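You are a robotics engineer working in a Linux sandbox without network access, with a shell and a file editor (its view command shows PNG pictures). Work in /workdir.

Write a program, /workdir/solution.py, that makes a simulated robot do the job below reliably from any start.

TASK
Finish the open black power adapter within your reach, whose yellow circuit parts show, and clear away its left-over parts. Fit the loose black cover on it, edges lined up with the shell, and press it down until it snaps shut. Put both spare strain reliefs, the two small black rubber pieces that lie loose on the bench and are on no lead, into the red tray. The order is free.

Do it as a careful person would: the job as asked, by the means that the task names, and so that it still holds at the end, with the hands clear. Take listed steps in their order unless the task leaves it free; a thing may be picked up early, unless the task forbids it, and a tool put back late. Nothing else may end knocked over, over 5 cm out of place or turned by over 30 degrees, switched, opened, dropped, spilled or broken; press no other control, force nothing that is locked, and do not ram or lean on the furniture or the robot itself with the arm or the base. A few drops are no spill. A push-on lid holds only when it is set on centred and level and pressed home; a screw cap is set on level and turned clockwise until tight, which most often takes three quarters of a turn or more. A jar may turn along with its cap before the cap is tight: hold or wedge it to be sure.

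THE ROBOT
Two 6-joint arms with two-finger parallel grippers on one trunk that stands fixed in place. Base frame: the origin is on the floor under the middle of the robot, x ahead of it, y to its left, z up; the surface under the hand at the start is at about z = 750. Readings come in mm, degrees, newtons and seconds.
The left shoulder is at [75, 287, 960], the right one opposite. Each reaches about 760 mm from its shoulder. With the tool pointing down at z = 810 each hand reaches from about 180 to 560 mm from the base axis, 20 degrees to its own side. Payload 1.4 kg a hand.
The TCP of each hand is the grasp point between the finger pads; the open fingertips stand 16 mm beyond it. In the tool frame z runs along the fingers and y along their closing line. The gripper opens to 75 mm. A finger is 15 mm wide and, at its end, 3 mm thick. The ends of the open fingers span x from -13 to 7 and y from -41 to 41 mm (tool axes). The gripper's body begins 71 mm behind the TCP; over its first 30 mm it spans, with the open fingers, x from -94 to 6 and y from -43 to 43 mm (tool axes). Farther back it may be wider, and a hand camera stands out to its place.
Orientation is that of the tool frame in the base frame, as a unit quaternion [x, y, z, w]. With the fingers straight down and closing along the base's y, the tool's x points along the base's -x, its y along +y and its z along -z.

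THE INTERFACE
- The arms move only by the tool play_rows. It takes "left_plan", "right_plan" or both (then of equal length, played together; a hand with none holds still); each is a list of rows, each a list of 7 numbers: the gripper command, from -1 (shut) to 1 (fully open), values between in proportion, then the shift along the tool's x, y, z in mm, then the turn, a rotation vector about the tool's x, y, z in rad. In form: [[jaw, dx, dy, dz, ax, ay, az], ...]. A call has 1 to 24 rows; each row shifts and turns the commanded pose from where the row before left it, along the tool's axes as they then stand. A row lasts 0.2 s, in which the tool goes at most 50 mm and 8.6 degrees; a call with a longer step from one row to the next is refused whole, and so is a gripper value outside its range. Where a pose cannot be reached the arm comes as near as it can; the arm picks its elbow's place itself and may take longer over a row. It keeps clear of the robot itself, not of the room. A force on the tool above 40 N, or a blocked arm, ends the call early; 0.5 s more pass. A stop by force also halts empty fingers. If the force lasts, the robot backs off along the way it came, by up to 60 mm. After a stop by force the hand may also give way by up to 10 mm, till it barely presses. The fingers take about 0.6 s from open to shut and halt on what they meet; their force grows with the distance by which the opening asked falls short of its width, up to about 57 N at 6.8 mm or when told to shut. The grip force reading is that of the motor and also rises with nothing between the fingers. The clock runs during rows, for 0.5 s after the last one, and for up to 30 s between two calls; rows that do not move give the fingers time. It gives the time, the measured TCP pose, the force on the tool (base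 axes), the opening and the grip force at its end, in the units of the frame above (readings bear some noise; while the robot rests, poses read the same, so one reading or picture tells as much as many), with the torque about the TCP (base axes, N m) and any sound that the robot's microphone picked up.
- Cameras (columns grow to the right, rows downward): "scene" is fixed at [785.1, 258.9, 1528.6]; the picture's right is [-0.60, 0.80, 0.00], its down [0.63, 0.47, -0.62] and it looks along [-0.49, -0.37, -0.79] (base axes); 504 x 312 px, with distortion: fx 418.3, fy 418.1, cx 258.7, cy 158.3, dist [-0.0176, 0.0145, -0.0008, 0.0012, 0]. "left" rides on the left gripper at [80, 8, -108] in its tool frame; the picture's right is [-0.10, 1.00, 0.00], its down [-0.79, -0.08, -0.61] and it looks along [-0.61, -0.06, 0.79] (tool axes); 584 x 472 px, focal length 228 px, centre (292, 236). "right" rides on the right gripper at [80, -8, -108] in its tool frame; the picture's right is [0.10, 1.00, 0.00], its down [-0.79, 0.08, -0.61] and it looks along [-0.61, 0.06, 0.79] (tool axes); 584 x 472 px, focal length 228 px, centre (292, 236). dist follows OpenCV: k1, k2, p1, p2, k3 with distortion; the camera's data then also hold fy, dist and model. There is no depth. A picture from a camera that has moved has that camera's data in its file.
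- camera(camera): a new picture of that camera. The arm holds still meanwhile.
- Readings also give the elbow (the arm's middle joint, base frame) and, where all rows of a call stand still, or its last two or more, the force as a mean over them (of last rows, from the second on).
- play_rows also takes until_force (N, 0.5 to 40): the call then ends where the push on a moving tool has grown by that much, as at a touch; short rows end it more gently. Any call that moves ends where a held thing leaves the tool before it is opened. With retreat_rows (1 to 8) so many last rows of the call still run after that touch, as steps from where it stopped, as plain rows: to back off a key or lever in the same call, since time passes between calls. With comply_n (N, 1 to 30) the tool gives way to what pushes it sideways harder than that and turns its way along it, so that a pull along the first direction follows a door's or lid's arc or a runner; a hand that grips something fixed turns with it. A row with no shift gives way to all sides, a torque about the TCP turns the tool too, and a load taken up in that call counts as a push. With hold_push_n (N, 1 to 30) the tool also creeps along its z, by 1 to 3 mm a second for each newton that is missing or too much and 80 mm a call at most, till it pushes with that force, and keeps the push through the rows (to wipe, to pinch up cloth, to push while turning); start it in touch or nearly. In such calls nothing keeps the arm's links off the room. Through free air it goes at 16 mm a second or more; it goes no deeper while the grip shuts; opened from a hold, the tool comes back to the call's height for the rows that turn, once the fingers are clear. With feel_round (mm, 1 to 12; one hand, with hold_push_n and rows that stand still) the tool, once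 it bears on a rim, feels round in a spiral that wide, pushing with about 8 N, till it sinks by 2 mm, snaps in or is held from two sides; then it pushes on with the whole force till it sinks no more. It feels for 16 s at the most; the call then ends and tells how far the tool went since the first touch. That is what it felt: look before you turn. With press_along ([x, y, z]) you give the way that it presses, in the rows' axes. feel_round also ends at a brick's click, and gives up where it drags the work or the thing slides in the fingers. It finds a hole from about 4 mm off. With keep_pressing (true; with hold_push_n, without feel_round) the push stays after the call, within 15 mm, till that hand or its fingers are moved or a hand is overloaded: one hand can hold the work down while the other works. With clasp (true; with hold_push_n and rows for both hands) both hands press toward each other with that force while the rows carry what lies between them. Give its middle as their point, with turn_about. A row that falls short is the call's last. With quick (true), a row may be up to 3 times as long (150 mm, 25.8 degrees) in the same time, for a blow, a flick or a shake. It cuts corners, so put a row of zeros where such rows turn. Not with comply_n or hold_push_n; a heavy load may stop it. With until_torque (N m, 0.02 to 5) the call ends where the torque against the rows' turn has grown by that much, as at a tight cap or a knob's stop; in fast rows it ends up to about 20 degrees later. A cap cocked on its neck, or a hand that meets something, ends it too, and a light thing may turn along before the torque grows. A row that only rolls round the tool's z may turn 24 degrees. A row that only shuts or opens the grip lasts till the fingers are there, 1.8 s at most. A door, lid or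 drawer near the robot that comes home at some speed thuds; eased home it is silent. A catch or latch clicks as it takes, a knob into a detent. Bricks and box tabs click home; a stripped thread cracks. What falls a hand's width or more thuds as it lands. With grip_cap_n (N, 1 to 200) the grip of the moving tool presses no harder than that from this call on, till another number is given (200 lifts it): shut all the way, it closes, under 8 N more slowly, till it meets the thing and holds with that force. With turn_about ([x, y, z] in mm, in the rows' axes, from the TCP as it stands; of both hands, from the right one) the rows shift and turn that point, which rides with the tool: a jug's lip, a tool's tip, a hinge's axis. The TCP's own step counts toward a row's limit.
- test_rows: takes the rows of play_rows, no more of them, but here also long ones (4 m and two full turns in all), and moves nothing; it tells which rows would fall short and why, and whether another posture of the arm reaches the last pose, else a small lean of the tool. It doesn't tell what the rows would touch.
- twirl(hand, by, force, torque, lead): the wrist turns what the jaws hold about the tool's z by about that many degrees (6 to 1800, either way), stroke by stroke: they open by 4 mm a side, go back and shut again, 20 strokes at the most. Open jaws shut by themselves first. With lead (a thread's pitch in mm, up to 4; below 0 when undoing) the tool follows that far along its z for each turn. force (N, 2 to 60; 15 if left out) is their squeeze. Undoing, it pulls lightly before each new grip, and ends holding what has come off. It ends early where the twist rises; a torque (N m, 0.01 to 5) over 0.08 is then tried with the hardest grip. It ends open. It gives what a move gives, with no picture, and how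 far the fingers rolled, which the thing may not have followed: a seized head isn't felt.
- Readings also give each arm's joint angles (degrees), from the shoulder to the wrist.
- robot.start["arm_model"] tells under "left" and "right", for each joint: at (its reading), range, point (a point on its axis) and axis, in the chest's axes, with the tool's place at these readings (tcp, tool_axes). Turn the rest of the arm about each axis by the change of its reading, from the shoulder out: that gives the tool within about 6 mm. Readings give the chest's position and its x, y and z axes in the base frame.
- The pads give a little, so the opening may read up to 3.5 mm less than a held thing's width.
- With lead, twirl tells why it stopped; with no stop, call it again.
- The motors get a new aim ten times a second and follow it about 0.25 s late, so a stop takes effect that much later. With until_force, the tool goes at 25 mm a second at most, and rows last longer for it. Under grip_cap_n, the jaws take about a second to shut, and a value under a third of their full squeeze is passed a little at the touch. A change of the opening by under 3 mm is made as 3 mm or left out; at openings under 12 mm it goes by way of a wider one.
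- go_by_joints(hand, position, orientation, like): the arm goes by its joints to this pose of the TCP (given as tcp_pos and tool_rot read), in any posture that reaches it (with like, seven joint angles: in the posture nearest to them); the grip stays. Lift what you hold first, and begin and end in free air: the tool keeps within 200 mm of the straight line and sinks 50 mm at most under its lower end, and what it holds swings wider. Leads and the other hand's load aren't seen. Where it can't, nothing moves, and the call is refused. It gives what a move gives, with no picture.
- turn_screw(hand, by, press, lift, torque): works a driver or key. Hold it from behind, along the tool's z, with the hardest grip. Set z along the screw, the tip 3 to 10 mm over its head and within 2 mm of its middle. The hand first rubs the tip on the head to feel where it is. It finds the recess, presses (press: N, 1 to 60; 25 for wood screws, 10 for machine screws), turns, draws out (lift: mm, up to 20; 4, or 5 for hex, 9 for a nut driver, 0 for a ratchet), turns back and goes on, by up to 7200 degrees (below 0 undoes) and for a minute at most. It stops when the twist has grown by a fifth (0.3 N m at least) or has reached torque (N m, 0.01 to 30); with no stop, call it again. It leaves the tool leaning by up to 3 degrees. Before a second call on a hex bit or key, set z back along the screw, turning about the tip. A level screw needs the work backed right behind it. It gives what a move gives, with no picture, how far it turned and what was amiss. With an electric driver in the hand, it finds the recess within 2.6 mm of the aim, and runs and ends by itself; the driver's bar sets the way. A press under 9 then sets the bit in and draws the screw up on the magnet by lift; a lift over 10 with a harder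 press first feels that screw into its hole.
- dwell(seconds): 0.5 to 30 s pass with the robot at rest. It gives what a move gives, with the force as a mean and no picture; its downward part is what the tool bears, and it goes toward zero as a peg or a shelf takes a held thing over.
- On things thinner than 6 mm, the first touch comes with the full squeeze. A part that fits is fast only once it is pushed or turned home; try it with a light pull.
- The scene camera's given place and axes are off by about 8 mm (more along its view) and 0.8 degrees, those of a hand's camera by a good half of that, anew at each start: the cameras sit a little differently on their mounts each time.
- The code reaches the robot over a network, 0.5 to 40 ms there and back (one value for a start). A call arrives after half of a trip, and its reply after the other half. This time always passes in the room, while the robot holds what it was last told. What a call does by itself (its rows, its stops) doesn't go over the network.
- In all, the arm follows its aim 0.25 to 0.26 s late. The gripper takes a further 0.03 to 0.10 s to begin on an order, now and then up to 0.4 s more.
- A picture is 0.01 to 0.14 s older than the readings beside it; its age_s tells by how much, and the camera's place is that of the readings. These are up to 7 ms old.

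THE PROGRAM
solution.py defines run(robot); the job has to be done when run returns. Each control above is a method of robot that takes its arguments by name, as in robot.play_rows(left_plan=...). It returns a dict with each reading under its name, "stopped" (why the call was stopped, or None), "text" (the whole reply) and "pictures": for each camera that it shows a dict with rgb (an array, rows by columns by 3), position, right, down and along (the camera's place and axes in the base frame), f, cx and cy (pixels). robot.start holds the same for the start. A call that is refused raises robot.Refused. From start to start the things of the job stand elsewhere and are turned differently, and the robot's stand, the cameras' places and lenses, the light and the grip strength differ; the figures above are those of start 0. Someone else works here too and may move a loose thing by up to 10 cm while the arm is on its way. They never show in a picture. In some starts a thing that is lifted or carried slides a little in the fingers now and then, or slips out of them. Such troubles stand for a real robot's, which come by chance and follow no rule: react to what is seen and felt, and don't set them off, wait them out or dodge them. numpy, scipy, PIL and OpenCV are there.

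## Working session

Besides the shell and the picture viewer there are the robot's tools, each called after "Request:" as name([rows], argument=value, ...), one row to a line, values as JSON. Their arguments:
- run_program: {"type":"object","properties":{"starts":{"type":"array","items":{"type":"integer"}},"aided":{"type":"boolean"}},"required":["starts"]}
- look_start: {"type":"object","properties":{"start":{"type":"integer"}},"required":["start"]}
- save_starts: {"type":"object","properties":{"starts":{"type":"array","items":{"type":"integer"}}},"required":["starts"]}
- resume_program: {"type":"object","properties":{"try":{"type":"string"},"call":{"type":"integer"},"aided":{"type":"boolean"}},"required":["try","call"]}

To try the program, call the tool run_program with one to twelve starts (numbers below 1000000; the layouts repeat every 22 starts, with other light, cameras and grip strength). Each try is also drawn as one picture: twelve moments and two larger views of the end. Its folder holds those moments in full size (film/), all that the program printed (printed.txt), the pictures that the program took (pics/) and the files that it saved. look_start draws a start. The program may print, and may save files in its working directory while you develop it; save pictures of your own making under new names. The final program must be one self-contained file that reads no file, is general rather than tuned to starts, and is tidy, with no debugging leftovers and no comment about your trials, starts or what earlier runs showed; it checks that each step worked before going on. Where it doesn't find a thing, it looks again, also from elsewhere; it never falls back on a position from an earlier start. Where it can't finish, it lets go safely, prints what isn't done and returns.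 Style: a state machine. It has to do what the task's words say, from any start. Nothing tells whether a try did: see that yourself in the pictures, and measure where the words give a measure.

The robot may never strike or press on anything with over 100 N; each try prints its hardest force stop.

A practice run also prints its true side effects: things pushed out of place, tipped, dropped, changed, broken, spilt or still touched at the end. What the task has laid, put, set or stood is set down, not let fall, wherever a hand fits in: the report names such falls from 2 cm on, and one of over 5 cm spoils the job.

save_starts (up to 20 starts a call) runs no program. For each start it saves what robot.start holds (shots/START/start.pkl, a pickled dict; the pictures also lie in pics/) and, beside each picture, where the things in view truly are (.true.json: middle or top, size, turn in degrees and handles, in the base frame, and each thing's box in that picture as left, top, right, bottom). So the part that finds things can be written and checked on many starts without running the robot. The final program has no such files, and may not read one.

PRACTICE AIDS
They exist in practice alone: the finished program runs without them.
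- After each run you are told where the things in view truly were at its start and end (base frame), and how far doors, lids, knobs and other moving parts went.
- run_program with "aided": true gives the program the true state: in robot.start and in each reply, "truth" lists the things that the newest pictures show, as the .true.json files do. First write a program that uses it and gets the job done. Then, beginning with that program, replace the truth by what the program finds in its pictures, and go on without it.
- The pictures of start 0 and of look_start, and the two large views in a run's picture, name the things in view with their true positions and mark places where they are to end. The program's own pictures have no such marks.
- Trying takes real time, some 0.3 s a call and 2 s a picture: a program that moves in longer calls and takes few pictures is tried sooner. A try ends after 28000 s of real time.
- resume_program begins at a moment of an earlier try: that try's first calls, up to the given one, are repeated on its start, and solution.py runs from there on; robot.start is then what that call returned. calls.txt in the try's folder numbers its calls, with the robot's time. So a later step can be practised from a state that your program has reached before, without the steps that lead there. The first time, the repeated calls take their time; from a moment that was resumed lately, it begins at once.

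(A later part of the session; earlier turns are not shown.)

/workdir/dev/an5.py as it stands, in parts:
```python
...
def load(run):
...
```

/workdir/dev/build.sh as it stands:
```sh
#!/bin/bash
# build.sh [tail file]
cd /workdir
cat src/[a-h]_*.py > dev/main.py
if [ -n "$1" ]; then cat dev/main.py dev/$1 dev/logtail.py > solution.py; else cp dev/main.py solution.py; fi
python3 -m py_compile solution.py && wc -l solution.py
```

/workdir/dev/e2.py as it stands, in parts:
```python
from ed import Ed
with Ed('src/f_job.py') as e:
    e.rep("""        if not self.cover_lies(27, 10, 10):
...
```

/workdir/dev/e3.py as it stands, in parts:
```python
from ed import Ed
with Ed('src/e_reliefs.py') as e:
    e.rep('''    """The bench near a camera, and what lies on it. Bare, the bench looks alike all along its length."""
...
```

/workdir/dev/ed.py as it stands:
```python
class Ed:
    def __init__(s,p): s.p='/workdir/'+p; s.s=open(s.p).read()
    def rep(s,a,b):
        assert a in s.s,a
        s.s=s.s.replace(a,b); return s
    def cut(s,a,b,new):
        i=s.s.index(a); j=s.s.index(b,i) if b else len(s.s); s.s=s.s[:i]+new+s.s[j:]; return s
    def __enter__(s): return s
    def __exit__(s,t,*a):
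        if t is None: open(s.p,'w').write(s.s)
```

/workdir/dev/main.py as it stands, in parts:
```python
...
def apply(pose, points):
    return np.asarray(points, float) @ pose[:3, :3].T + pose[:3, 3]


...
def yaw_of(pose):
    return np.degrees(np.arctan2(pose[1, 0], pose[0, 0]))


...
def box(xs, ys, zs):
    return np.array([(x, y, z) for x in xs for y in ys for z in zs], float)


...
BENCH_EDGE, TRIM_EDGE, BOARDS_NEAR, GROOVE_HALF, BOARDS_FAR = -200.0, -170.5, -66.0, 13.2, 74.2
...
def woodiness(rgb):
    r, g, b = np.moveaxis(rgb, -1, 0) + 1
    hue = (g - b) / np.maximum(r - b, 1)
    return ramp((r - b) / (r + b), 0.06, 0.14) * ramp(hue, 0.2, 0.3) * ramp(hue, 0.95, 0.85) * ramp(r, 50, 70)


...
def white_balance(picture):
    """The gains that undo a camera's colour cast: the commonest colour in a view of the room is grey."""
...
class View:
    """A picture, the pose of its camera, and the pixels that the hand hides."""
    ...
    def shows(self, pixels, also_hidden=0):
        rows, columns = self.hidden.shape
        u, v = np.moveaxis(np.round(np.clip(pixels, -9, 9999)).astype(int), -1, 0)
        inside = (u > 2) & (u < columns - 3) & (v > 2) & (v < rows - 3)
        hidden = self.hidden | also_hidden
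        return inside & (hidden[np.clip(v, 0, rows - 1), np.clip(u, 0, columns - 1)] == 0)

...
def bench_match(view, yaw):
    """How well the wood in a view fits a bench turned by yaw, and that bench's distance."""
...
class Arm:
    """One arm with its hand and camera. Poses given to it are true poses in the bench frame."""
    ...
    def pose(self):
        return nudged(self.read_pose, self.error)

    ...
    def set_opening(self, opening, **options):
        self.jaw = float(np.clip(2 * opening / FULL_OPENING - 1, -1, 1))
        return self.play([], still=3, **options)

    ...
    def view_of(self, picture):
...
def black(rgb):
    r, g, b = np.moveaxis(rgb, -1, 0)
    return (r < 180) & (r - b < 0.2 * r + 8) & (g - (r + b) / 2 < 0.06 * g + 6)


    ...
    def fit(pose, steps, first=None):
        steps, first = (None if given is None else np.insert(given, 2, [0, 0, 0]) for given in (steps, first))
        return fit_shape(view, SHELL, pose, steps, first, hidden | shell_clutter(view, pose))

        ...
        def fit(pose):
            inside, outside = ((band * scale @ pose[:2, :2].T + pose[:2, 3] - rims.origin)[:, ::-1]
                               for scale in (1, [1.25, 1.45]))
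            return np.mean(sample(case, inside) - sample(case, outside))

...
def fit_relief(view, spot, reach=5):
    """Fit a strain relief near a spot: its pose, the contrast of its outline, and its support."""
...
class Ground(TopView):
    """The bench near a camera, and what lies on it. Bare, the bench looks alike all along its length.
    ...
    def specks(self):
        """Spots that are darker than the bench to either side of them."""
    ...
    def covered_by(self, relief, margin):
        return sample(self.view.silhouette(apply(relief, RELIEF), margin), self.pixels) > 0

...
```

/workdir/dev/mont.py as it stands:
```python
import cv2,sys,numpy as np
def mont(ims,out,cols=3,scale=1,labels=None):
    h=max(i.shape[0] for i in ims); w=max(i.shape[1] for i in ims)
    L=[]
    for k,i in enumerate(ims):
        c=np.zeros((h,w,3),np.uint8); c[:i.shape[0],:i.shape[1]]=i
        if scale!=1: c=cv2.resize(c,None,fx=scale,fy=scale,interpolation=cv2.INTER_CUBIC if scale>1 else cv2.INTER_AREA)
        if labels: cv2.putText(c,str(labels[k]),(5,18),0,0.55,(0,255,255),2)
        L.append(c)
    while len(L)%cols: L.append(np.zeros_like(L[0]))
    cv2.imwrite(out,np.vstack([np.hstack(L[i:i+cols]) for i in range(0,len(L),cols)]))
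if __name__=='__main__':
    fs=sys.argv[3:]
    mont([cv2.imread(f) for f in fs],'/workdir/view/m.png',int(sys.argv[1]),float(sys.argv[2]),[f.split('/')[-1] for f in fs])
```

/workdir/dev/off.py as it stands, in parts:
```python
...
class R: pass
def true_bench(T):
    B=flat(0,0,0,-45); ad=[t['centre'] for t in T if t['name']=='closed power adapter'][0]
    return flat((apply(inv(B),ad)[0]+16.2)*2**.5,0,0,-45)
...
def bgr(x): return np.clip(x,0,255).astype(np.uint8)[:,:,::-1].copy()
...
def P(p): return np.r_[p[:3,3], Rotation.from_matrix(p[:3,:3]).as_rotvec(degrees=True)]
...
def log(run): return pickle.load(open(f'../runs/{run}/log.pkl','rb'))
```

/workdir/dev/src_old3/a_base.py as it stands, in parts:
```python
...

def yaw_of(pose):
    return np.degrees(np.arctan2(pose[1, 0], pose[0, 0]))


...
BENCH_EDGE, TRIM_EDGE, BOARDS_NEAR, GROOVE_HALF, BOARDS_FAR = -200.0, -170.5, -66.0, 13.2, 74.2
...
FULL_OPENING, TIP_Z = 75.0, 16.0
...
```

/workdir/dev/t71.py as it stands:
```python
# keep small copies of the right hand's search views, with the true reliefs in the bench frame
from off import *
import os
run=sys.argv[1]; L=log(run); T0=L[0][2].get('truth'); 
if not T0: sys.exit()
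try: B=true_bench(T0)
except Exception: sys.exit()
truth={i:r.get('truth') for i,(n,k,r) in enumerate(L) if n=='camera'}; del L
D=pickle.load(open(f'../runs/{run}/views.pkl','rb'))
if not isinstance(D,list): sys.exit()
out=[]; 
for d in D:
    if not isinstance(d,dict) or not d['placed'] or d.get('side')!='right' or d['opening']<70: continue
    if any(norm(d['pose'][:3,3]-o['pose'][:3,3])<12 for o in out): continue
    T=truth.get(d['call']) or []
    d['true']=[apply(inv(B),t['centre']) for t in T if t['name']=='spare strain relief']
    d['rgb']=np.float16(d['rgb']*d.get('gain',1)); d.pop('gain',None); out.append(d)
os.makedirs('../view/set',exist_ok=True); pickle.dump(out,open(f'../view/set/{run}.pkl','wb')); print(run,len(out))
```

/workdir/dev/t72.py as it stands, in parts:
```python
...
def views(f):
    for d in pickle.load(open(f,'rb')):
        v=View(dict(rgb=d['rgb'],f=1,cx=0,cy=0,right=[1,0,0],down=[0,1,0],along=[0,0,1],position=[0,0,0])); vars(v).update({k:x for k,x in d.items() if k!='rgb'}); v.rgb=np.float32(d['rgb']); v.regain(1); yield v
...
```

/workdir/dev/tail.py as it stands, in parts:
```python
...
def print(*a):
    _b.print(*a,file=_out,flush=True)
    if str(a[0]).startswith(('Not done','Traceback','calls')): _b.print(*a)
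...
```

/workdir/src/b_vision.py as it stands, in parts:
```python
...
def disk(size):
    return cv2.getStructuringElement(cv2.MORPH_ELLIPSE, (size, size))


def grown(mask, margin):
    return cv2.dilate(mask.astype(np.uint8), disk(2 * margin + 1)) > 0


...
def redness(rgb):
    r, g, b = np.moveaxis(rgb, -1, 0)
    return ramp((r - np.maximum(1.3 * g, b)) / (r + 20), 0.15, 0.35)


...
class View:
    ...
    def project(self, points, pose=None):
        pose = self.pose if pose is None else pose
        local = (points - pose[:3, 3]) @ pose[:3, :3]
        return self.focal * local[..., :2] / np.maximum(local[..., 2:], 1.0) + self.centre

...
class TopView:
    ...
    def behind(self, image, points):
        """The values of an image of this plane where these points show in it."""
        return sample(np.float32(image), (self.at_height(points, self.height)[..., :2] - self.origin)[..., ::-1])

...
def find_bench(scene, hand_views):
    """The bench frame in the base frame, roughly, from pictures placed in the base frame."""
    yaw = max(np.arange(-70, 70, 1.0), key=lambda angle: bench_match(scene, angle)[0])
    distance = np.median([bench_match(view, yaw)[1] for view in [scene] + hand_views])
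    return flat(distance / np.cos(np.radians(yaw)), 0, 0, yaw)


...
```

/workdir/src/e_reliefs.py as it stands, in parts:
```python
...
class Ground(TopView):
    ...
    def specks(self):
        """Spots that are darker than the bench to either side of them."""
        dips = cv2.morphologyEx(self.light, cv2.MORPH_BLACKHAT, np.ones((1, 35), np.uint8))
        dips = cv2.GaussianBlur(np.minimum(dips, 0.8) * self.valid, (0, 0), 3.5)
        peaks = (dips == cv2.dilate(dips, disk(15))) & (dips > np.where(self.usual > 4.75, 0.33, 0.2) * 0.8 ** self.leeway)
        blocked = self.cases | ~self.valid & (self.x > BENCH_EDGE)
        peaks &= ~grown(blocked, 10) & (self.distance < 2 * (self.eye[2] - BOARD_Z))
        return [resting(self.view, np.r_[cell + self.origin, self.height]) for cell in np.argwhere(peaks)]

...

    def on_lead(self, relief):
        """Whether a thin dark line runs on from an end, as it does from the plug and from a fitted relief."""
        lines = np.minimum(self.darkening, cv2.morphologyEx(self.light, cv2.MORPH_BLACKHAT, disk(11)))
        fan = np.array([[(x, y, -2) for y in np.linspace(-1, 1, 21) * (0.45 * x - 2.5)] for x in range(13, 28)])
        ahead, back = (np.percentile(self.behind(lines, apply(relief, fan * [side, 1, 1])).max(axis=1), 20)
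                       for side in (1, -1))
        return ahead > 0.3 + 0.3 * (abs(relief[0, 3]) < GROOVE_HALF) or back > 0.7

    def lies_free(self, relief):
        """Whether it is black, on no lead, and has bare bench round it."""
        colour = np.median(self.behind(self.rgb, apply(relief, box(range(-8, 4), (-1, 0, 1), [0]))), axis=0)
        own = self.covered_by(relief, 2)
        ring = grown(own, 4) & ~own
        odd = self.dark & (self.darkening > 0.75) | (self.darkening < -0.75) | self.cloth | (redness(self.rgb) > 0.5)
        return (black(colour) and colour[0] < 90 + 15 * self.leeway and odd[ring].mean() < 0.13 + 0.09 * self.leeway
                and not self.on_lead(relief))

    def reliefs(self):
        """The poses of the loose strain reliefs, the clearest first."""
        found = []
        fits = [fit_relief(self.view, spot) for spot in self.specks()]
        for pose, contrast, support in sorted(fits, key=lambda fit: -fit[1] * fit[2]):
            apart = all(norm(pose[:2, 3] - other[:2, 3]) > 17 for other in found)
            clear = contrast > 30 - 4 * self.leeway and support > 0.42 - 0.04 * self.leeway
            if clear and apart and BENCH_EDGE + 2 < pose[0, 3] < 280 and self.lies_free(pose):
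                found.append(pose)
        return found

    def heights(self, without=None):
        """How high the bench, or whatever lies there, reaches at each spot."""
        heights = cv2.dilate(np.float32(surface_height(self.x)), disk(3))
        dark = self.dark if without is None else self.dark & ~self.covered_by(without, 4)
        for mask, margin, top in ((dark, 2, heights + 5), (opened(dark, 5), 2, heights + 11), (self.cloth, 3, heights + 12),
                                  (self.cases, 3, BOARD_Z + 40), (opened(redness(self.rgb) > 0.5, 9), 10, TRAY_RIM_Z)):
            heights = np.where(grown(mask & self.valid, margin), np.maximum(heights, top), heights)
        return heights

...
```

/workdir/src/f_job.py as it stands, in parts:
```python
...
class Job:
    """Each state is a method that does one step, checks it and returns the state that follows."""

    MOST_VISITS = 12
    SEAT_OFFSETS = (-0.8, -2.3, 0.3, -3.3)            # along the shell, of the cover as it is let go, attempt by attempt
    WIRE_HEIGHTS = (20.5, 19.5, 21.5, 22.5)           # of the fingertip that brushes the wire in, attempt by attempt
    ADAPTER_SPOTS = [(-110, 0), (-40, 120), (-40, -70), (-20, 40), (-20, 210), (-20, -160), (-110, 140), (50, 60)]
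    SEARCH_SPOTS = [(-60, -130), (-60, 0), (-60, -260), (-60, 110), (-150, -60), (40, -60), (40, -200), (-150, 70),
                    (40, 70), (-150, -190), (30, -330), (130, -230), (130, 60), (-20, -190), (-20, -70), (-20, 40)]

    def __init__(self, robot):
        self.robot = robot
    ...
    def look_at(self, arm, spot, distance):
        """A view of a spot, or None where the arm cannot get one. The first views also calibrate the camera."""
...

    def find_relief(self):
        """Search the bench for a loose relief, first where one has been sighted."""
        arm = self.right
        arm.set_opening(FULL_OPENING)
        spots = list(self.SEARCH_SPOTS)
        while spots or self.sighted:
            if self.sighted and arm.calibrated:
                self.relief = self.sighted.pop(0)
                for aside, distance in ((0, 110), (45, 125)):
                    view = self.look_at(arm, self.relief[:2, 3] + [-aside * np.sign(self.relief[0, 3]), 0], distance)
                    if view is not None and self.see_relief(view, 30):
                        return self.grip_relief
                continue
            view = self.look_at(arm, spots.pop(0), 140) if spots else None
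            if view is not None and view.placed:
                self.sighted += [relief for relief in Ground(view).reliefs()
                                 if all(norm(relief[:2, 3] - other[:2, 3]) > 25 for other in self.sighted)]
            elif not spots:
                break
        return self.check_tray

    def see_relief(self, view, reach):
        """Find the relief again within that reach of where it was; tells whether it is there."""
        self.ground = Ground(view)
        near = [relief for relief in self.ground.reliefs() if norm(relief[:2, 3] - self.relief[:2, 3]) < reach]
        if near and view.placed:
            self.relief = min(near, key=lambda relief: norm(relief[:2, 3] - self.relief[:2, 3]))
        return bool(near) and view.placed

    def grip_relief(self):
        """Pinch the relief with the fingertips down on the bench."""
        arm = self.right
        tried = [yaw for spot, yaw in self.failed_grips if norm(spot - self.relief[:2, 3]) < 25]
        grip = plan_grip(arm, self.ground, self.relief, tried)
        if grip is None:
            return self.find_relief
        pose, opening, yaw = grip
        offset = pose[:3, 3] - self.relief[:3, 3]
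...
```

```bash
cd /workdir/dev; cat ../runs/080_start239/trace.txt | cut -c1-250; cat ../runs/080_start239/calls.txt | tr '\n' ';'; for r in $(ls -d ../runs/080_*); do python3 t71.py $(basename $r) 2>&1 | tail -1; done | tr '\n' ' '
```

```text
spare strain relief [1197.1 -634.4  754. ]
  unplaced #7
  unplaced #9
spare strain relief [1084.5 -818.8  760. ]
  unplaced #11
  mount True [-4.   0.5  3.2]
  unplaced #13
coiled lead [1329.2 -565.1  755. ]
  unplaced #16
barrel plug [1436.5 -539.4  755. ]
calls 17 pictures 5
1 6.5 s play_rows;2 7.2 s go_by_joints;3 9.3 s play_rows;4 10.0 s go_by_joints;5 15.0 s play_rows;6 15.7 s play_rows;7 15.7 s camera;8 17.7 s play_rows;9 17.7 s camera;10 20.2 s play_rows;11 20.2 s camera;12 22.6 s play_rows;13 22.6 s camera;14 26.4 s play_rows;15 27.3 s play_rows;16 27.3 s camera;080_start232 13 080_start233 14 080_start234 15 080_start235 14 080_start236 14 080_start237 14 080_start238 14 080_start239 0 080_start240 14 080_start241 13 
```

```bash
cd /workdir/dev; cat > t73.py <<'EOF'
from off import *
L=log(sys.argv[1]); P_=L[0][2]['pictures']; ims=[]
for c in ('scene','left','right'):
    g=white_balance(P_[c]); v=View(P_[c],g); print(c,g.round(2)*100); ims+=[bgr(P_[c]['rgb']),bgr(v.rgb),cv2.cvtColor(np.uint8(woodiness(v.rgb)*255),cv2.COLOR_GRAY2BGR)]
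    print([ (a,int(bench_match(v,a)[0]),bench_match(v,a)[1]) for a in (-65,-55,-45,-35,0,45,65)])
mont(ims,'../view/m.png',3,0.6)
EOF
python3 t73.py 080_start239
```

```text
scene [100. 100. 101.]
[(-65, 0, np.int64(-798)), (-55, 0, np.int64(-798)), (-45, 31, np.int64(302)), (-35, 0, np.int64(-798)), (0, 25, np.int64(526)), (45, 36, np.int64(486)), (65, 0, np.int64(650))]
left [ 94. 100. 101.]
[(-65, 76, np.int64(170)), (-55, 47, np.int64(250)), (-45, 163, np.int64(282)), (-35, 109, np.int64(390)), (0, 0, np.int64(-798)), (45, 0, np.int64(-62)), (65, 0, np.int64(-798))]
right [ 91. 100. 104.]
[(-65, 100, np.int64(378)), (-55, 153, np.int64(382)), (-45, 318, np.int64(290)), (-35, 156, np.int64(390)), (0, 0, np.int64(-798)), (45, 0, np.int64(-798)), (65, 0, np.int64(-798))]
```

View /workdir/view/m.png

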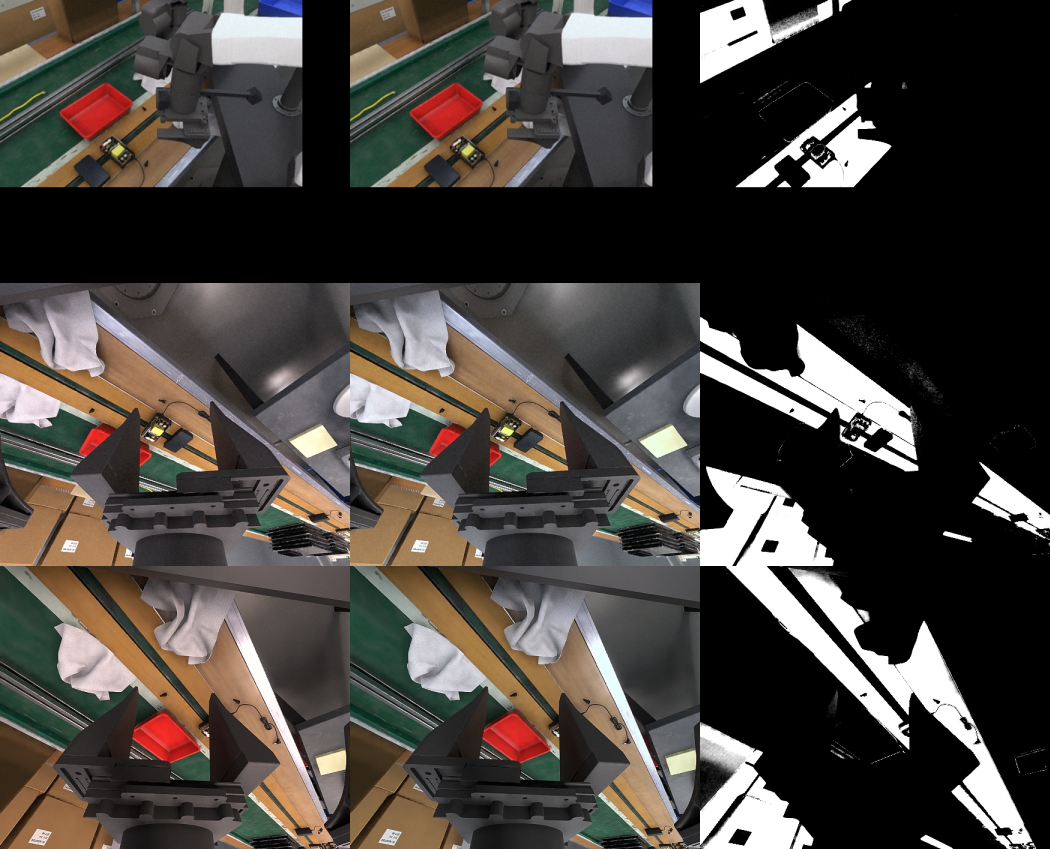

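```bash
cd /workdir/dev; cat > e4.py <<'EOF'
from ed import Ed
with Ed('src/b_vision.py') as e:
    e.rep("""    yaw = max(np.arange(-70, 70, 1.0), key=lambda angle: bench_match(scene, angle)[0])
    distance = np.median([bench_match(view, yaw)[1] for view in [scene] + hand_views])
""","""    views = [scene] + hand_views
    yaw = max(range(-69, 70, 3), key=lambda angle: sum(bench_match(view, angle)[0] for view in views))
    yaw = max(yaw + np.arange(-7.0, 8), key=lambda angle: bench_match(scene, angle)[0] - 0.1 * abs(angle - yaw))
    distance = np.median([bench_match(view, yaw)[1] for view in views])
""")
EOF
python3 e4.py; ./build.sh; cat > t74.py <<'EOF'
from off import *
import os,glob
from multiprocessing import Pool
def one(s):
    r=R()
    if s.isdigit():
        r.start=pickle.load(open(f'../shots/{s}/start.pkl','rb')); T=[t for c in ('scene','left','right') for t in json.load(open(f'../shots/{s}/pics/000_{c}.true.json'))['things']]
    else: r.start=log(s)[0][2]; T=r.start['truth']
    arms=[Arm(r,h) for h in ('left','right')]; p=r.start['pictures']
    B=find_bench(View(p['scene'],white_balance(p['scene'])),[a.view_of(p[a.side]) for a in arms])
    return s,P(inv(true_bench(T))@B)[[0,5]]
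if __name__=='__main__':
    Rs=Pool(2).map(one,os.listdir('../shots')+[f[8:] for f in glob.glob('../runs/080_*')])
    D=np.array([r[1] for r in Rs]); print(len(D),D.min(0),D.max(0),D.std(0)); print([(r[0],r[1]) for r in Rs if abs(r[1][0])>20 or abs(r[1][1])>2.5])
EOF
time python3 t74.py
cat > t75.py <<'EOF'
# features of all candidates
from t72 import *
def one(f):
    out=[]
    for v in views(f):
        g=Ground(v,2); v.true=[t for t in v.true if not (t[0]>85 and t[2]>755.5)]
        for s in g.specks():
            p,c,su=fit_relief(v,s)
            if c<22 or su<0.3 or not BENCH_EDGE+2<p[0,3]<280: continue
            lab=any(abs(p[0,3]-t[0])<9 and abs(p[1,3]-t[1])<25 for t in v.true)
            colour = np.median(g.behind(g.rgb, apply(p, box(range(-8, 4), (-1, 0, 1), [0]))), axis=0)
            own = g.covered_by(p, 2); ring = grown(own, 4) & ~own; core=g.covered_by(p,0)
            odd = g.dark & (g.darkening > 0.75) | (g.darkening < -0.75) | g.cloth | (redness(g.rgb) > 0.5)
            lines = np.minimum(g.darkening, cv2.morphologyEx(g.light, cv2.MORPH_BLACKHAT, disk(11)))
            fan = np.array([[(x, y, -2) for y in np.linspace(-1, 1, 21) * (0.45 * x - 2.5)] for x in range(13, 28)])
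            ahead, back = (np.percentile(g.behind(lines, apply(p, fan * [side, 1, 1])).max(axis=1), 20) for side in (1, -1))
            c_=np.int32(p[:2,3]-g.origin); 
            px=v.project(p[:3,3]).astype(int); crop=cv2.getRectSubPix(bgr(v.rgb),(80,80),tuple(map(float,px)))
            out.append(dict(run=f[12:-4],call=v.call,lab=lab,x=p[0,3],y=p[1,3],yaw=yaw_of(p),c=c,su=su,r=colour[0],blk=bool(black(colour)),odd=odd[ring].mean(),ahead=ahead,back=back,
                core=np.mean(g.darkening[core]),q=np.percentile(g.darkening[core],25),ring=np.median(g.darkening[ring]),rsd=np.std(g.darkening[ring]),d=norm(p[:3,3]-v.pose[:3,3]),crop=crop))
    return out
if __name__=='__main__':
    Rs=Pool(2).map(one,sorted(glob.glob('../view/set/*.pkl')),1); pickle.dump(sum(Rs,[]),open('../view/feat.pkl','wb'))
EOF
time python3 t75.py
```

```text
1633 solution.py
110 [-22.1  -1. ] [31.7  1. ] [9.2 0.6]
[('2', array([-22.1,   0. ])), ('36', array([31.7,  0. ])), ('115', array([21.9,  0. ]))]
real	0m53.910s
user	1m39.121s
sys	0m2.585s

real	4m4.567s
user	7m5.581s
sys	0m14.257s
```

```bash
cd /workdir/dev; cat > t76.py <<'EOF'
import pickle,numpy as np,cv2
from mont import mont
np.set_printoptions(precision=2,suppress=True,linewidth=200)
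F=pickle.load(open('../view/feat.pkl','rb')); G=lambda k,S:np.array([f[k] for f in S],float)
T=[f for f in F if f['lab']]; N=[f for f in F if not f['lab']]
for name,S in (('true off groove',[f for f in T if abs(f['x'])>14]),('true groove',[f for f in T if abs(f['x'])<=14]),('false groove',[f for f in N if abs(f['x'])<=14]),('false off',[f for f in N if abs(f['x'])>14])):
    print(name,len(S))
    for k in 'c su r odd ahead back core q ring rsd'.split(): print('  %5s'%k,np.percentile(G(k,S),[0,2,10,50,90,98,100]))
EOF
python3 t76.py
```

```text
true off groove 295
      c [22.31 35.3  40.63 49.11 55.73 58.12 59.78]
     su [0.32 0.52 0.63 0.86 1.   1.   1.  ]
      r [ 22.92  28.66  37.32  51.    69.09  86.44 149.5 ]
    odd [0.   0.   0.   0.   0.   0.09 0.57]
  ahead [-0.53 -0.12 -0.05  0.    0.04  0.1   0.3 ]
   back [-0.44 -0.15 -0.02  0.01  0.04  0.59  0.96]
   core [0.07 0.25 0.46 0.85 1.03 1.12 1.3 ]
      q [0.   0.   0.09 0.5  0.71 0.84 1.11]
   ring [-0.49 -0.07 -0.02  0.04  0.15  0.26  0.57]
    rsd [0.   0.03 0.04 0.08 0.15 0.32 0.35]
true groove 19
      c [33.68 33.97 34.6  43.48 47.21 50.16 51.38]
     su [0.52 0.52 0.54 0.7  0.82 0.84 0.85]
      r [33.11 34.14 36.86 47.99 56.57 60.73 62.06]
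    odd [0.   0.   0.   0.01 0.04 0.05 0.05]
  ahead [-0.01 -0.    0.04  0.08  0.22  0.28  0.29]
   back [-0.07 -0.06 -0.04  0.07  0.13  0.6   0.81]
   core [0.19 0.2  0.23 0.33 0.54 0.56 0.56]
      q [0.02 0.03 0.05 0.12 0.16 0.21 0.23]
   ring [-0.14 -0.13 -0.08 -0.01  0.04  0.05  0.06]
    rsd [0.08 0.08 0.09 0.19 0.32 0.32 0.33]
false groove 553
      c [22.01 22.54 24.25 29.65 43.89 49.43 55.06]
     su [0.3  0.33 0.38 0.47 0.71 0.85 0.95]
      r [  1.47   9.38  34.88  62.08 150.47 189.57 251.05]
    odd [0.   0.   0.   0.01 0.42 0.56 0.65]
  ahead [-0.94 -0.73 -0.23  0.11  0.5   0.98  1.8 ]
   back [-1.03 -0.81 -0.47  0.03  0.28  0.73  1.8 ]
   core [-0.96 -0.74 -0.39  0.07  0.48  1.06  1.44]
      q [-1.48 -1.19 -0.91 -0.03  0.22  0.92  1.1 ]
   ring [-1.02 -0.71 -0.48 -0.03  0.15  0.69  1.03]
    rsd [0.05 0.06 0.07 0.2  0.72 0.88 1.03]
false off 2226
      c [22.02 22.4  23.75 30.79 48.83 54.14 60.  ]
     su [0.3  0.32 0.37 0.5  0.75 0.93 1.  ]
      r [  9.9   17.04  24.98  57.73 164.96 199.37 257.48]
    odd [0.   0.   0.   0.19 0.5  1.   1.  ]
  ahead [-1.18 -0.46 -0.04  0.11  0.71  1.15  1.79]
   back [-1.54 -0.83 -0.3   0.09  0.69  1.02  2.09]
   core [-0.65 -0.11  0.16  0.54  1.16  1.51  1.9 ]
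      q [-1.14 -0.39 -0.02  0.31  0.95  1.45  1.88]
   ring [-1.09 -0.51 -0.16  0.09  0.57  0.89  1.52]
    rsd [0.02 0.08 0.15 0.36 0.6  0.74 1.01]
```

```bash
cd /workdir/dev; cat > t77.py <<'EOF'
import pickle,numpy as np,cv2,sys
from mont import mont
F=pickle.load(open('../view/feat.pkl','rb'))
def ok(f): return eval(sys.argv[1],{},f)
FP=[f for f in F if ok(f) and not f['lab']]; FN=[f for f in F if f['lab'] and not ok(f)]
print(len(FP),len(FN)); S=(FP[:32]+FN[:18])
for k,f in enumerate(S): print(k,'FN' if f['lab'] else 'FP',f['run'][2:3]+f['run'][9:],f['call'],'x%d y%d d%d c%d su%.2f r%d odd%.2f a%.2f b%.2f core%.2f ring%.2f sd%.2f'%tuple(f[k] for k in 'x y d c su r odd ahead back core ring rsd'.split()))
mont([f['crop'] for f in S],'../view/m.png',10,1.8,[('N' if f['lab'] else 'P')+str(k) for k,f in enumerate(S)])
EOF
python3 t77.py "c>32 and su>0.48 and core-ring>0.2 and rsd<0.36 and odd<0.12 and ahead<0.3 and back<0.7 and blk and r<90"
```

```text
24 23
0 FP 447 223 x-142 y88 d423 c39 su0.54 r46 odd0.11 a0.00 b0.03 core0.94 ring0.06 sd0.35
1 FP 449 277 x-58 y38 d293 c39 su0.64 r31 odd0.01 a0.20 b0.16 core0.82 ring0.01 sd0.34
2 FP 450 204 x-10 y10 d248 c32 su0.51 r43 odd0.00 a0.11 b0.21 core0.20 ring-0.03 sd0.12
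3 FP 854 317 x-139 y89 d435 c42 su0.58 r30 odd0.07 a-0.07 b0.37 core0.41 ring0.01 sd0.33
4 FP 854 380 x-139 y89 d435 c36 su0.61 r34 odd0.05 a-0.08 b0.22 core0.35 ring0.02 sd0.33
5 FP 250 466 x-10 y12 d247 c33 su0.58 r42 odd0.00 a0.25 b0.17 core0.20 ring-0.01 sd0.11
6 FP 0232 8 x-148 y147 d446 c43 su0.65 r57 odd0.01 a-0.00 b0.00 core0.86 ring0.00 sd0.27
7 FP 0233 6 x29 y19 d351 c40 su0.64 r38 odd0.02 a0.24 b0.44 core0.56 ring0.20 sd0.35
8 FP 0233 18 x35 y38 d316 c48 su0.67 r50 odd0.09 a0.15 b0.34 core0.57 ring0.05 sd0.33
9 FP 0233 30 x37 y40 d339 c44 su0.68 r61 odd0.04 a0.04 b0.12 core0.36 ring-0.03 sd0.32
10 FP 0235 16 x-144 y180 d433 c37 su0.75 r80 odd0.08 a-0.11 b0.05 core0.55 ring-0.08 sd0.36
11 FP 0235 18 x33 y86 d364 c52 su0.78 r63 odd0.01 a0.05 b0.70 core0.41 ring-0.01 sd0.33
12 FP 0235 33 x-56 y87 d183 c39 su0.56 r14 odd0.00 a0.26 b0.26 core1.09 ring0.16 sd0.32
13 FP 0236 22 x23 y36 d273 c35 su0.53 r37 odd0.04 a0.26 b0.02 core1.02 ring0.36 sd0.32
14 FP 0236 26 x-75 y54 d297 c43 su0.64 r51 odd0.05 a0.17 b0.10 core0.77 ring0.08 sd0.31
15 FP 0237 16 x-146 y209 d450 c40 su0.67 r61 odd0.10 a0.02 b0.22 core0.70 ring0.01 sd0.34
16 FP 0237 24 x-55 y118 d346 c49 su0.81 r35 odd0.02 a0.00 b0.52 core1.07 ring0.03 sd0.25
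17 FP 0237 28 x-77 y79 d295 c50 su0.86 r52 odd0.05 a0.00 b0.21 core0.95 ring0.07 sd0.30
18 FP 0238 8 x-75 y7 d333 c47 su0.88 r47 odd0.07 a0.14 b0.19 core0.82 ring0.10 sd0.34
19 FP 0238 20 x-141 y87 d473 c39 su0.55 r53 odd0.00 a0.00 b0.09 core1.08 ring0.03 sd0.11
20 FP 0238 22 x-60 y39 d242 c36 su0.50 r31 odd0.01 a-0.04 b0.30 core0.75 ring0.07 sd0.33
21 FP 0238 26 x-70 y6 d326 c49 su0.89 r41 odd0.09 a0.11 b0.00 core0.85 ring0.12 sd0.36
22 FP 0238 28 x-77 y6 d287 c50 su0.83 r55 odd0.06 a0.00 b0.33 core0.93 ring0.09 sd0.30
23 FP 0241 30 x38 y89 d404 c45 su0.71 r54 odd0.01 a0.00 b0.20 core0.35 ring-0.08 sd0.34
24 FN 344 452 x-26 y-144 d238 c28 su0.57 r49 odd0.00 a0.00 b-0.18 core0.12 ring0.00 sd0.05
25 FN 448 226 x-187 y48 d232 c40 su0.45 r29 odd0.00 a0.00 b0.00 core0.41 ring0.00 sd0.00
26 FN 849 1270 x-179 y-61 d250 c45 su0.62 r89 odd0.00 a0.00 b-0.15 core0.11 ring0.00 sd0.08
27 FN 852 279 x-158 y-143 d227 c43 su0.69 r40 odd0.00 a0.30 b0.02 core1.02 ring0.19 sd0.12
28 FN 249 261 x-179 y-62 d251 c43 su0.61 r86 odd0.00 a0.00 b-0.17 core0.12 ring0.00 sd0.09
29 FN 255 442 x60 y85 d444 c46 su0.60 r52 odd0.00 a0.02 b0.02 core0.80 ring0.25 sd0.12
30 FN 255 471 x61 y87 d445 c49 su0.80 r47 odd0.00 a0.01 b0.01 core0.85 ring0.19 sd0.15
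31 FN 0232 12 x-53 y-30 d400 c59 su0.82 r33 odd0.00 a-0.11 b-0.03 core0.65 ring-0.09 sd0.05
32 FN 0235 20 x31 y-47 d337 c59 su1.00 r35 odd0.00 a0.01 b-0.12 core0.93 ring0.03 sd0.09
33 FN 0235 26 x10 y-62 d263 c33 su0.52 r62 odd0.05 a0.07 b0.81 core0.19 ring0.05 sd0.32
34 FN 0236 20 x59 y-37 d361 c55 su0.79 r44 odd0.00 a0.01 b0.01 core0.80 ring0.12 sd0.08
35 FN 0237 12 x-125 y-40 d401 c51 su0.68 r52 odd0.00 a-0.00 b-0.01 core0.59 ring-0.01 sd0.03
36 FN 0237 12 x-40 y-4 d421 c54 su1.00 r60 odd0.00 a-0.02 b0.02 core0.60 ring0.01 sd0.03
37 FN 0240 14 x-155 y83 d261 c49 su0.70 r37 odd0.04 a0.04 b0.78 core1.04 ring0.05 sd0.34
38 FN 0240 22 x-156 y80 d262 c56 su1.00 r44 odd0.05 a-0.02 b0.83 core0.97 ring-0.00 sd0.32
39 FN 0240 25 x-156 y79 d227 c54 su0.85 r38 odd0.09 a-0.10 b0.79 core1.00 ring-0.02 sd0.34
40 FN 0240 27 x-156 y82 d251 c56 su0.92 r45 odd0.06 a0.04 b0.85 core1.09 ring0.03 sd0.32
41 FN 0240 27 x-30 y-11 d192 c31 su0.57 r47 odd0.00 a0.00 b-0.44 core0.07 ring0.00 sd0.14
```

View /workdir/view/m.png

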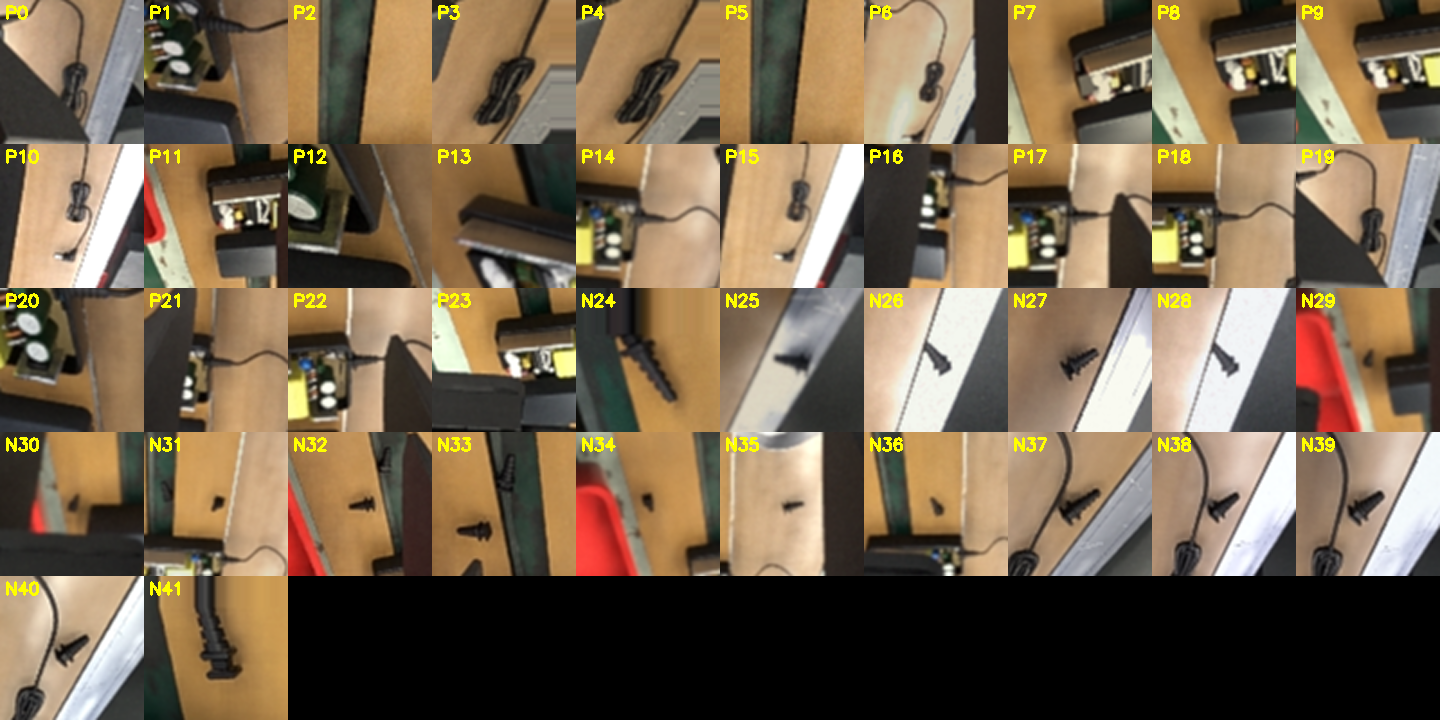

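```bash
cd /workdir/dev; sed -i 's/^FP=.*/F=[f for f in F if f["d"]<310]; FP=[f for f in F if ok(f) and not f["lab"]]; FN=[f for f in F if f["lab"] and not ok(f)]/' t77.py; python3 t77.py "c>32 and su>0.48 and (core-ring>0.25 or abs(x)>14) and odd<0.13 and ahead<0.3+0.3*(abs(x)<14) and (back<0.7 or su>0.8) and blk and r<95"
```

```text
28 10
0 FP 449 277 x-58 y38 d293 c39 su0.64 r31 odd0.01 a0.20 b0.16 core0.82 ring0.01 sd0.34
1 FP 0233 10 x-45 y49 d292 c48 su0.66 r47 odd0.07 a0.09 b-0.43 core0.76 ring0.07 sd0.55
2 FP 0233 28 x-73 y13 d299 c48 su0.57 r35 odd0.12 a0.18 b0.38 core0.94 ring0.09 sd0.40
3 FP 0234 8 x-45 y-63 d293 c49 su0.64 r45 odd0.06 a0.10 b-0.33 core1.05 ring0.20 sd0.65
4 FP 0234 10 x-42 y-62 d219 c43 su0.66 r47 odd0.07 a0.23 b-0.40 core1.14 ring0.36 sd0.56
5 FP 0234 16 x25 y-65 d304 c43 su0.56 r55 odd0.13 a-0.59 b0.21 core0.77 ring-0.14 sd0.62
6 FP 0234 18 x12 y-64 d253 c40 su0.81 r48 odd0.12 a0.50 b-0.47 core0.78 ring0.19 sd0.60
7 FP 0235 14 x-141 y128 d290 c35 su0.55 r53 odd0.13 a0.02 b0.01 core0.97 ring0.12 sd0.36
8 FP 0235 22 x45 y62 d299 c33 su0.60 r71 odd0.05 a0.08 b0.64 core0.71 ring0.18 sd0.52
9 FP 0235 33 x-56 y87 d183 c39 su0.56 r14 odd0.00 a0.26 b0.26 core1.09 ring0.16 sd0.32
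10 FP 0236 14 x-48 y115 d252 c48 su0.56 r39 odd0.13 a0.04 b-0.33 core0.92 ring0.02 sd0.45
11 FP 0236 22 x-42 y96 d286 c49 su0.75 r44 odd0.07 a0.00 b-0.38 core0.47 ring-0.04 sd0.37
12 FP 0236 22 x23 y36 d273 c35 su0.53 r37 odd0.04 a0.26 b0.02 core1.02 ring0.36 sd0.32
13 FP 0236 26 x-75 y54 d297 c43 su0.64 r51 odd0.05 a0.17 b0.10 core0.77 ring0.08 sd0.31
14 FP 0237 28 x-77 y79 d295 c50 su0.86 r52 odd0.05 a0.00 b0.21 core0.95 ring0.07 sd0.30
15 FP 0238 10 x35 y16 d282 c36 su0.56 r67 odd0.12 a0.03 b0.56 core0.95 ring0.39 sd0.49
16 FP 0238 14 x-45 y47 d211 c44 su0.49 r49 odd0.12 a0.11 b-0.36 core1.03 ring0.31 sd0.54
17 FP 0238 22 x-60 y39 d242 c36 su0.50 r31 odd0.01 a-0.04 b0.30 core0.75 ring0.07 sd0.33
18 FP 0238 28 x-77 y6 d287 c50 su0.83 r55 odd0.06 a0.00 b0.33 core0.93 ring0.09 sd0.30
19 FP 0238 28 x-60 y47 d309 c51 su0.58 r21 odd0.09 a0.11 b0.02 core0.95 ring0.02 sd0.49
20 FP 0238 28 x-50 y48 d309 c53 su0.73 r44 odd0.11 a0.02 b-0.46 core0.85 ring0.03 sd0.67
21 FP 0240 10 x-49 y86 d308 c53 su0.70 r46 odd0.06 a0.00 b-0.48 core0.93 ring0.12 sd0.67
22 FP 0240 10 x33 y54 d298 c37 su0.59 r82 odd0.04 a0.01 b0.57 core0.84 ring0.18 sd0.45
23 FP 0240 29 x-52 y94 d293 c51 su0.63 r46 odd0.12 a0.01 b-0.56 core0.89 ring0.15 sd0.70
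24 FP 0240 29 x-48 y61 d269 c42 su0.68 r32 odd0.08 a-0.52 b0.62 core0.87 ring0.26 sd0.58
25 FP 0240 31 x33 y82 d295 c48 su0.83 r51 odd0.07 a0.02 b0.80 core0.72 ring0.02 sd0.41
26 FP 0241 8 x-115 y-241 d258 c33 su0.65 r72 odd0.02 a0.08 b0.00 core0.12 ring0.00 sd0.08
27 FP 0241 14 x-46 y110 d261 c47 su0.65 r54 odd0.12 a0.12 b-0.38 core0.75 ring0.17 sd0.66
28 FN 344 452 x-26 y-144 d238 c28 su0.57 r49 odd0.00 a0.00 b-0.18 core0.12 ring0.00 sd0.05
29 FN 448 226 x-187 y48 d232 c40 su0.45 r29 odd0.00 a0.00 b0.00 core0.41 ring0.00 sd0.00
30 FN 852 279 x-158 y-143 d227 c43 su0.69 r40 odd0.00 a0.30 b0.02 core1.02 ring0.19 sd0.12
31 FN 0235 26 x10 y-62 d263 c33 su0.52 r62 odd0.05 a0.07 b0.81 core0.19 ring0.05 sd0.32
32 FN 0240 14 x-155 y83 d261 c49 su0.70 r37 odd0.04 a0.04 b0.78 core1.04 ring0.05 sd0.34
33 FN 0240 27 x-30 y-11 d192 c31 su0.57 r47 odd0.00 a0.00 b-0.44 core0.07 ring0.00 sd0.14
34 FN 0240 34 x-156 y81 d173 c49 su0.60 r28 odd0.08 a0.08 b0.96 core1.30 ring0.02 sd0.35
35 FN 0241 8 x-110 y-141 d265 c26 su0.49 r128 odd0.57 a0.09 b0.04 core0.33 ring0.20 sd0.15
36 FN 0241 26 x-108 y-142 d252 c31 su0.53 r129 odd0.43 a0.06 b0.13 core0.25 ring0.19 sd0.19
37 FN 0241 28 x-104 y-140 d259 c22 su0.50 r149 odd0.39 a0.13 b0.05 core0.25 ring0.15 sd0.17
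```

View /workdir/view/m.png

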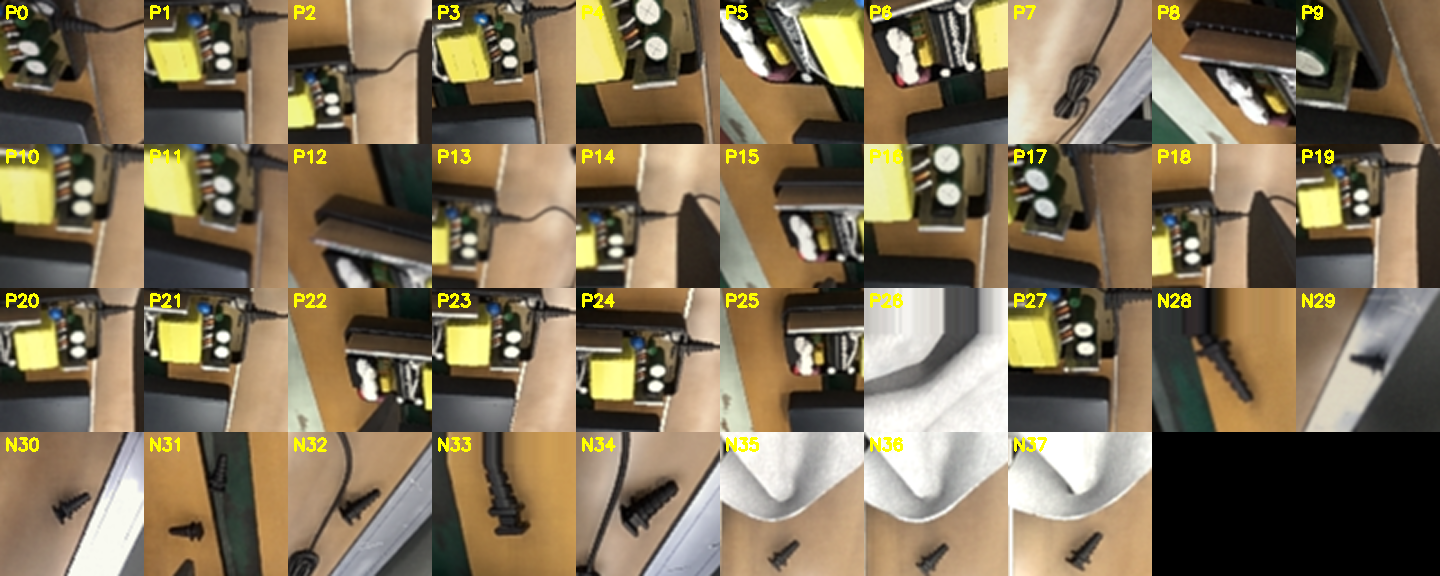

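```bash
cd /workdir/dev; sed -i 's/f\["d"\]<310/f["d"]<340/; s/FN=\[f for f in F if f\["lab"\] and not ok(f)\]/FN=[]/' t77.py; python3 t77.py "c>30 and su>0.42 and (core-ring>0.22 or x<-168) and odd<0.25 and rsd<0.4 and ahead<0.3+0.3*(abs(x)<14) and blk and r<100 and (x<-85 or not (run.startswith('080') or run=='054_start49'))"
```

```text
6 0
0 FP 450 204 x-10 y10 d248 c32 su0.51 r43 odd0.00 a0.11 b0.21 core0.20 ring-0.03 sd0.12
1 FP 849 1306 x-9 y-104 d329 c33 su0.43 r44 odd0.00 a0.04 b0.15 core0.15 ring-0.10 sd0.14
2 FP 849 1318 x106 y-57 d253 c31 su0.59 r93 odd0.14 a-0.00 b0.20 core0.68 ring0.39 sd0.30
3 FP 249 199 x-142 y77 d328 c38 su0.63 r47 odd0.18 a0.00 b0.07 core1.13 ring0.12 sd0.36
4 FP 0235 14 x-141 y128 d290 c35 su0.55 r53 odd0.13 a0.02 b0.01 core0.97 ring0.12 sd0.36
5 FP 0236 14 x-142 y153 d301 c39 su0.52 r59 odd0.16 a0.00 b0.05 core0.99 ring0.14 sd0.39
```

View /workdir/view/m.png

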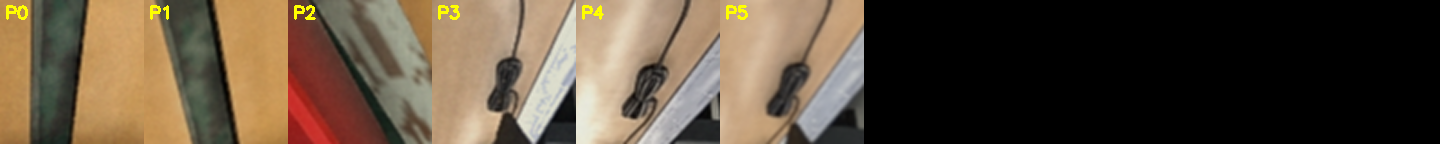

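```bash
cd /workdir/dev; cat > e5.py <<'EOF'
from ed import Ed
with Ed('src/e_reliefs.py') as e:
    e.cut("    def on_lead(self, relief):","    def heights(self, without=None):",'''    def on_lead(self, relief):
        """Whether a dark line runs on from the thin end, as it does from the plug and from a fitted relief."""
        lines = np.minimum(self.darkening, cv2.morphologyEx(self.light, cv2.MORPH_BLACKHAT, disk(11)))
        fan = np.array([[(x, y, -2) for y in np.linspace(-1, 1, 21) * (0.45 * x - 2.5)] for x in range(13, 28)])
        darkness = np.percentile(self.behind(lines, apply(relief, fan)).max(axis=1), 20)
        return darkness > 0.3 + 0.05 * self.leeway + 0.3 * (abs(relief[0, 3]) < GROOVE_HALF)

    def lies_free(self, relief, support):
        """Whether it is black, on no lead, and has the barer bench round it the less clear its outline is."""
        colour = np.median(self.behind(self.rgb, apply(relief, box(range(-8, 4), (-1, 0, 1), [0]))), axis=0)
        own = self.covered_by(relief, 2)
        ring = grown(own, 4) & ~own
        odd = self.dark & (self.darkening > 0.75) | (self.darkening < -0.75) | self.cloth | (redness(self.rgb) > 0.5)
        depth = self.darkening[self.covered_by(relief, 0)].mean() - np.median(self.darkening[ring])
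        dark = depth > 0.25 - 0.02 * self.leeway or relief[0, 3] < TRIM_EDGE + 2
        bare = support - 2 * odd[ring].mean() > 0.44 - 0.05 * self.leeway and self.darkening[ring].std() < 0.4
        return dark and bare and black(colour) and colour[0] < 95 + 10 * self.leeway and not self.on_lead(relief)

    def reliefs(self):
        """The poses of the loose strain reliefs, the clearest first."""
        found = []
        fits = [fit_relief(self.view, spot) for spot in self.specks()]
        for pose, contrast, support in sorted(fits, key=lambda fit: -fit[1] * fit[2]):
            clear = contrast > 32 - 2 * self.leeway and support > 0.44 and BENCH_EDGE + 2 < pose[0, 3] < 280
            if clear and not any_near(found, pose, 17) and self.lies_free(pose, support):
                found.append(pose)
        return found

''')
    e.rep("np.where(self.usual > 4.75, 0.33, 0.2) * 0.8 ** self.leeway","np.where(self.usual > 4.75, 0.3, 0.16) * 0.8 ** self.leeway")
with Ed('src/a_base.py') as e:
    e.rep('''def yaw_of(pose):''','''def any_near(poses, pose, reach):
    return any(norm(other[:2, 3] - pose[:2, 3]) < reach for other in poses)


def yaw_of(pose):''')
with Ed('src/f_job.py') as e:
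    e.cut("    def find_relief(self):","    def grip_relief(self):",'''    def find_relief(self):
        """Search the bench for a loose relief, first where one has been sighted."""
        arm, dismissed = self.right, []
        arm.set_opening(FULL_OPENING)
        for spot in self.SEARCH_SPOTS:
            while self.sighted and arm.calibrated:
                self.relief = self.sighted.pop(0)
                for aside, distance in ((0, 110), (45, 125)):
                    view = self.look_at(arm, self.relief[:2, 3] + [-aside * np.sign(self.relief[0, 3]), 0], distance)
                    if self.see_relief(view):
                        return self.grip_relief
                dismissed.append(self.relief)
            self.sighted += [relief for relief in self.loose_reliefs(self.look_at(arm, spot, 140))
                             if not any_near(self.sighted + dismissed, relief, 25)]
        self.searches += 1
        return self.check_tray if self.searches < 3 else None

    def loose_reliefs(self, view):
        """The reliefs that a view shows. The parts in an adapter that is still open would pass for some."""
        if view is None or not view.placed:
            return []
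        self.ground = Ground(view, self.searches)
        unfinished = [] if self.shut or self.shell is None else [self.shell]
        return [relief for relief in self.ground.reliefs() if not any_near(unfinished, relief, 80)]

    def see_relief(self, view):
        """Find the relief again near where it was; tells whether it is there."""
        near = [relief for relief in self.loose_reliefs(view) if any_near([self.relief], relief, 30)]
        if near:
            self.relief = min(near, key=lambda relief: norm(relief[:2, 3] - self.relief[:2, 3]))
        return bool(near)

''')
    e.rep("MOST_VISITS = 12","MOST_VISITS = 20")
EOF
python3 e5.py; ./build.sh; python3 t72.py 0 | awk '/^FALSE/{n++; next} {print} END{print n" false"}'; ./build.sh trace.py
```

```text
1640 solution.py
hits 296
miss 058_start49 1270 [-178  -52  754] d254
miss 058_start49 1284 [-178  -52  754] d257
miss 058_start49 1298 [-178  -52  754] d325
miss 058_start52 279 [-159 -126  754] d232
miss 072_start49 261 [-178  -52  754] d256
miss 072_start49 275 [-178  -52  754] d262
miss 072_start49 289 [-178  -52  754] d324
miss 080_start232 12 [-52 -33 760] d398
miss 080_start233 12 [-107 -118  754] d335
miss 080_start235 20 [ 31 -46 760] d338
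miss 080_start236 20 [ 60 -40 760] d359
miss 080_start237 12 [-125  -62  754] d385
miss 080_start237 12 [-40 -28 760] d402
miss 080_start240 34 [-155   83  754] d174
34 false
1760 solution.py
```

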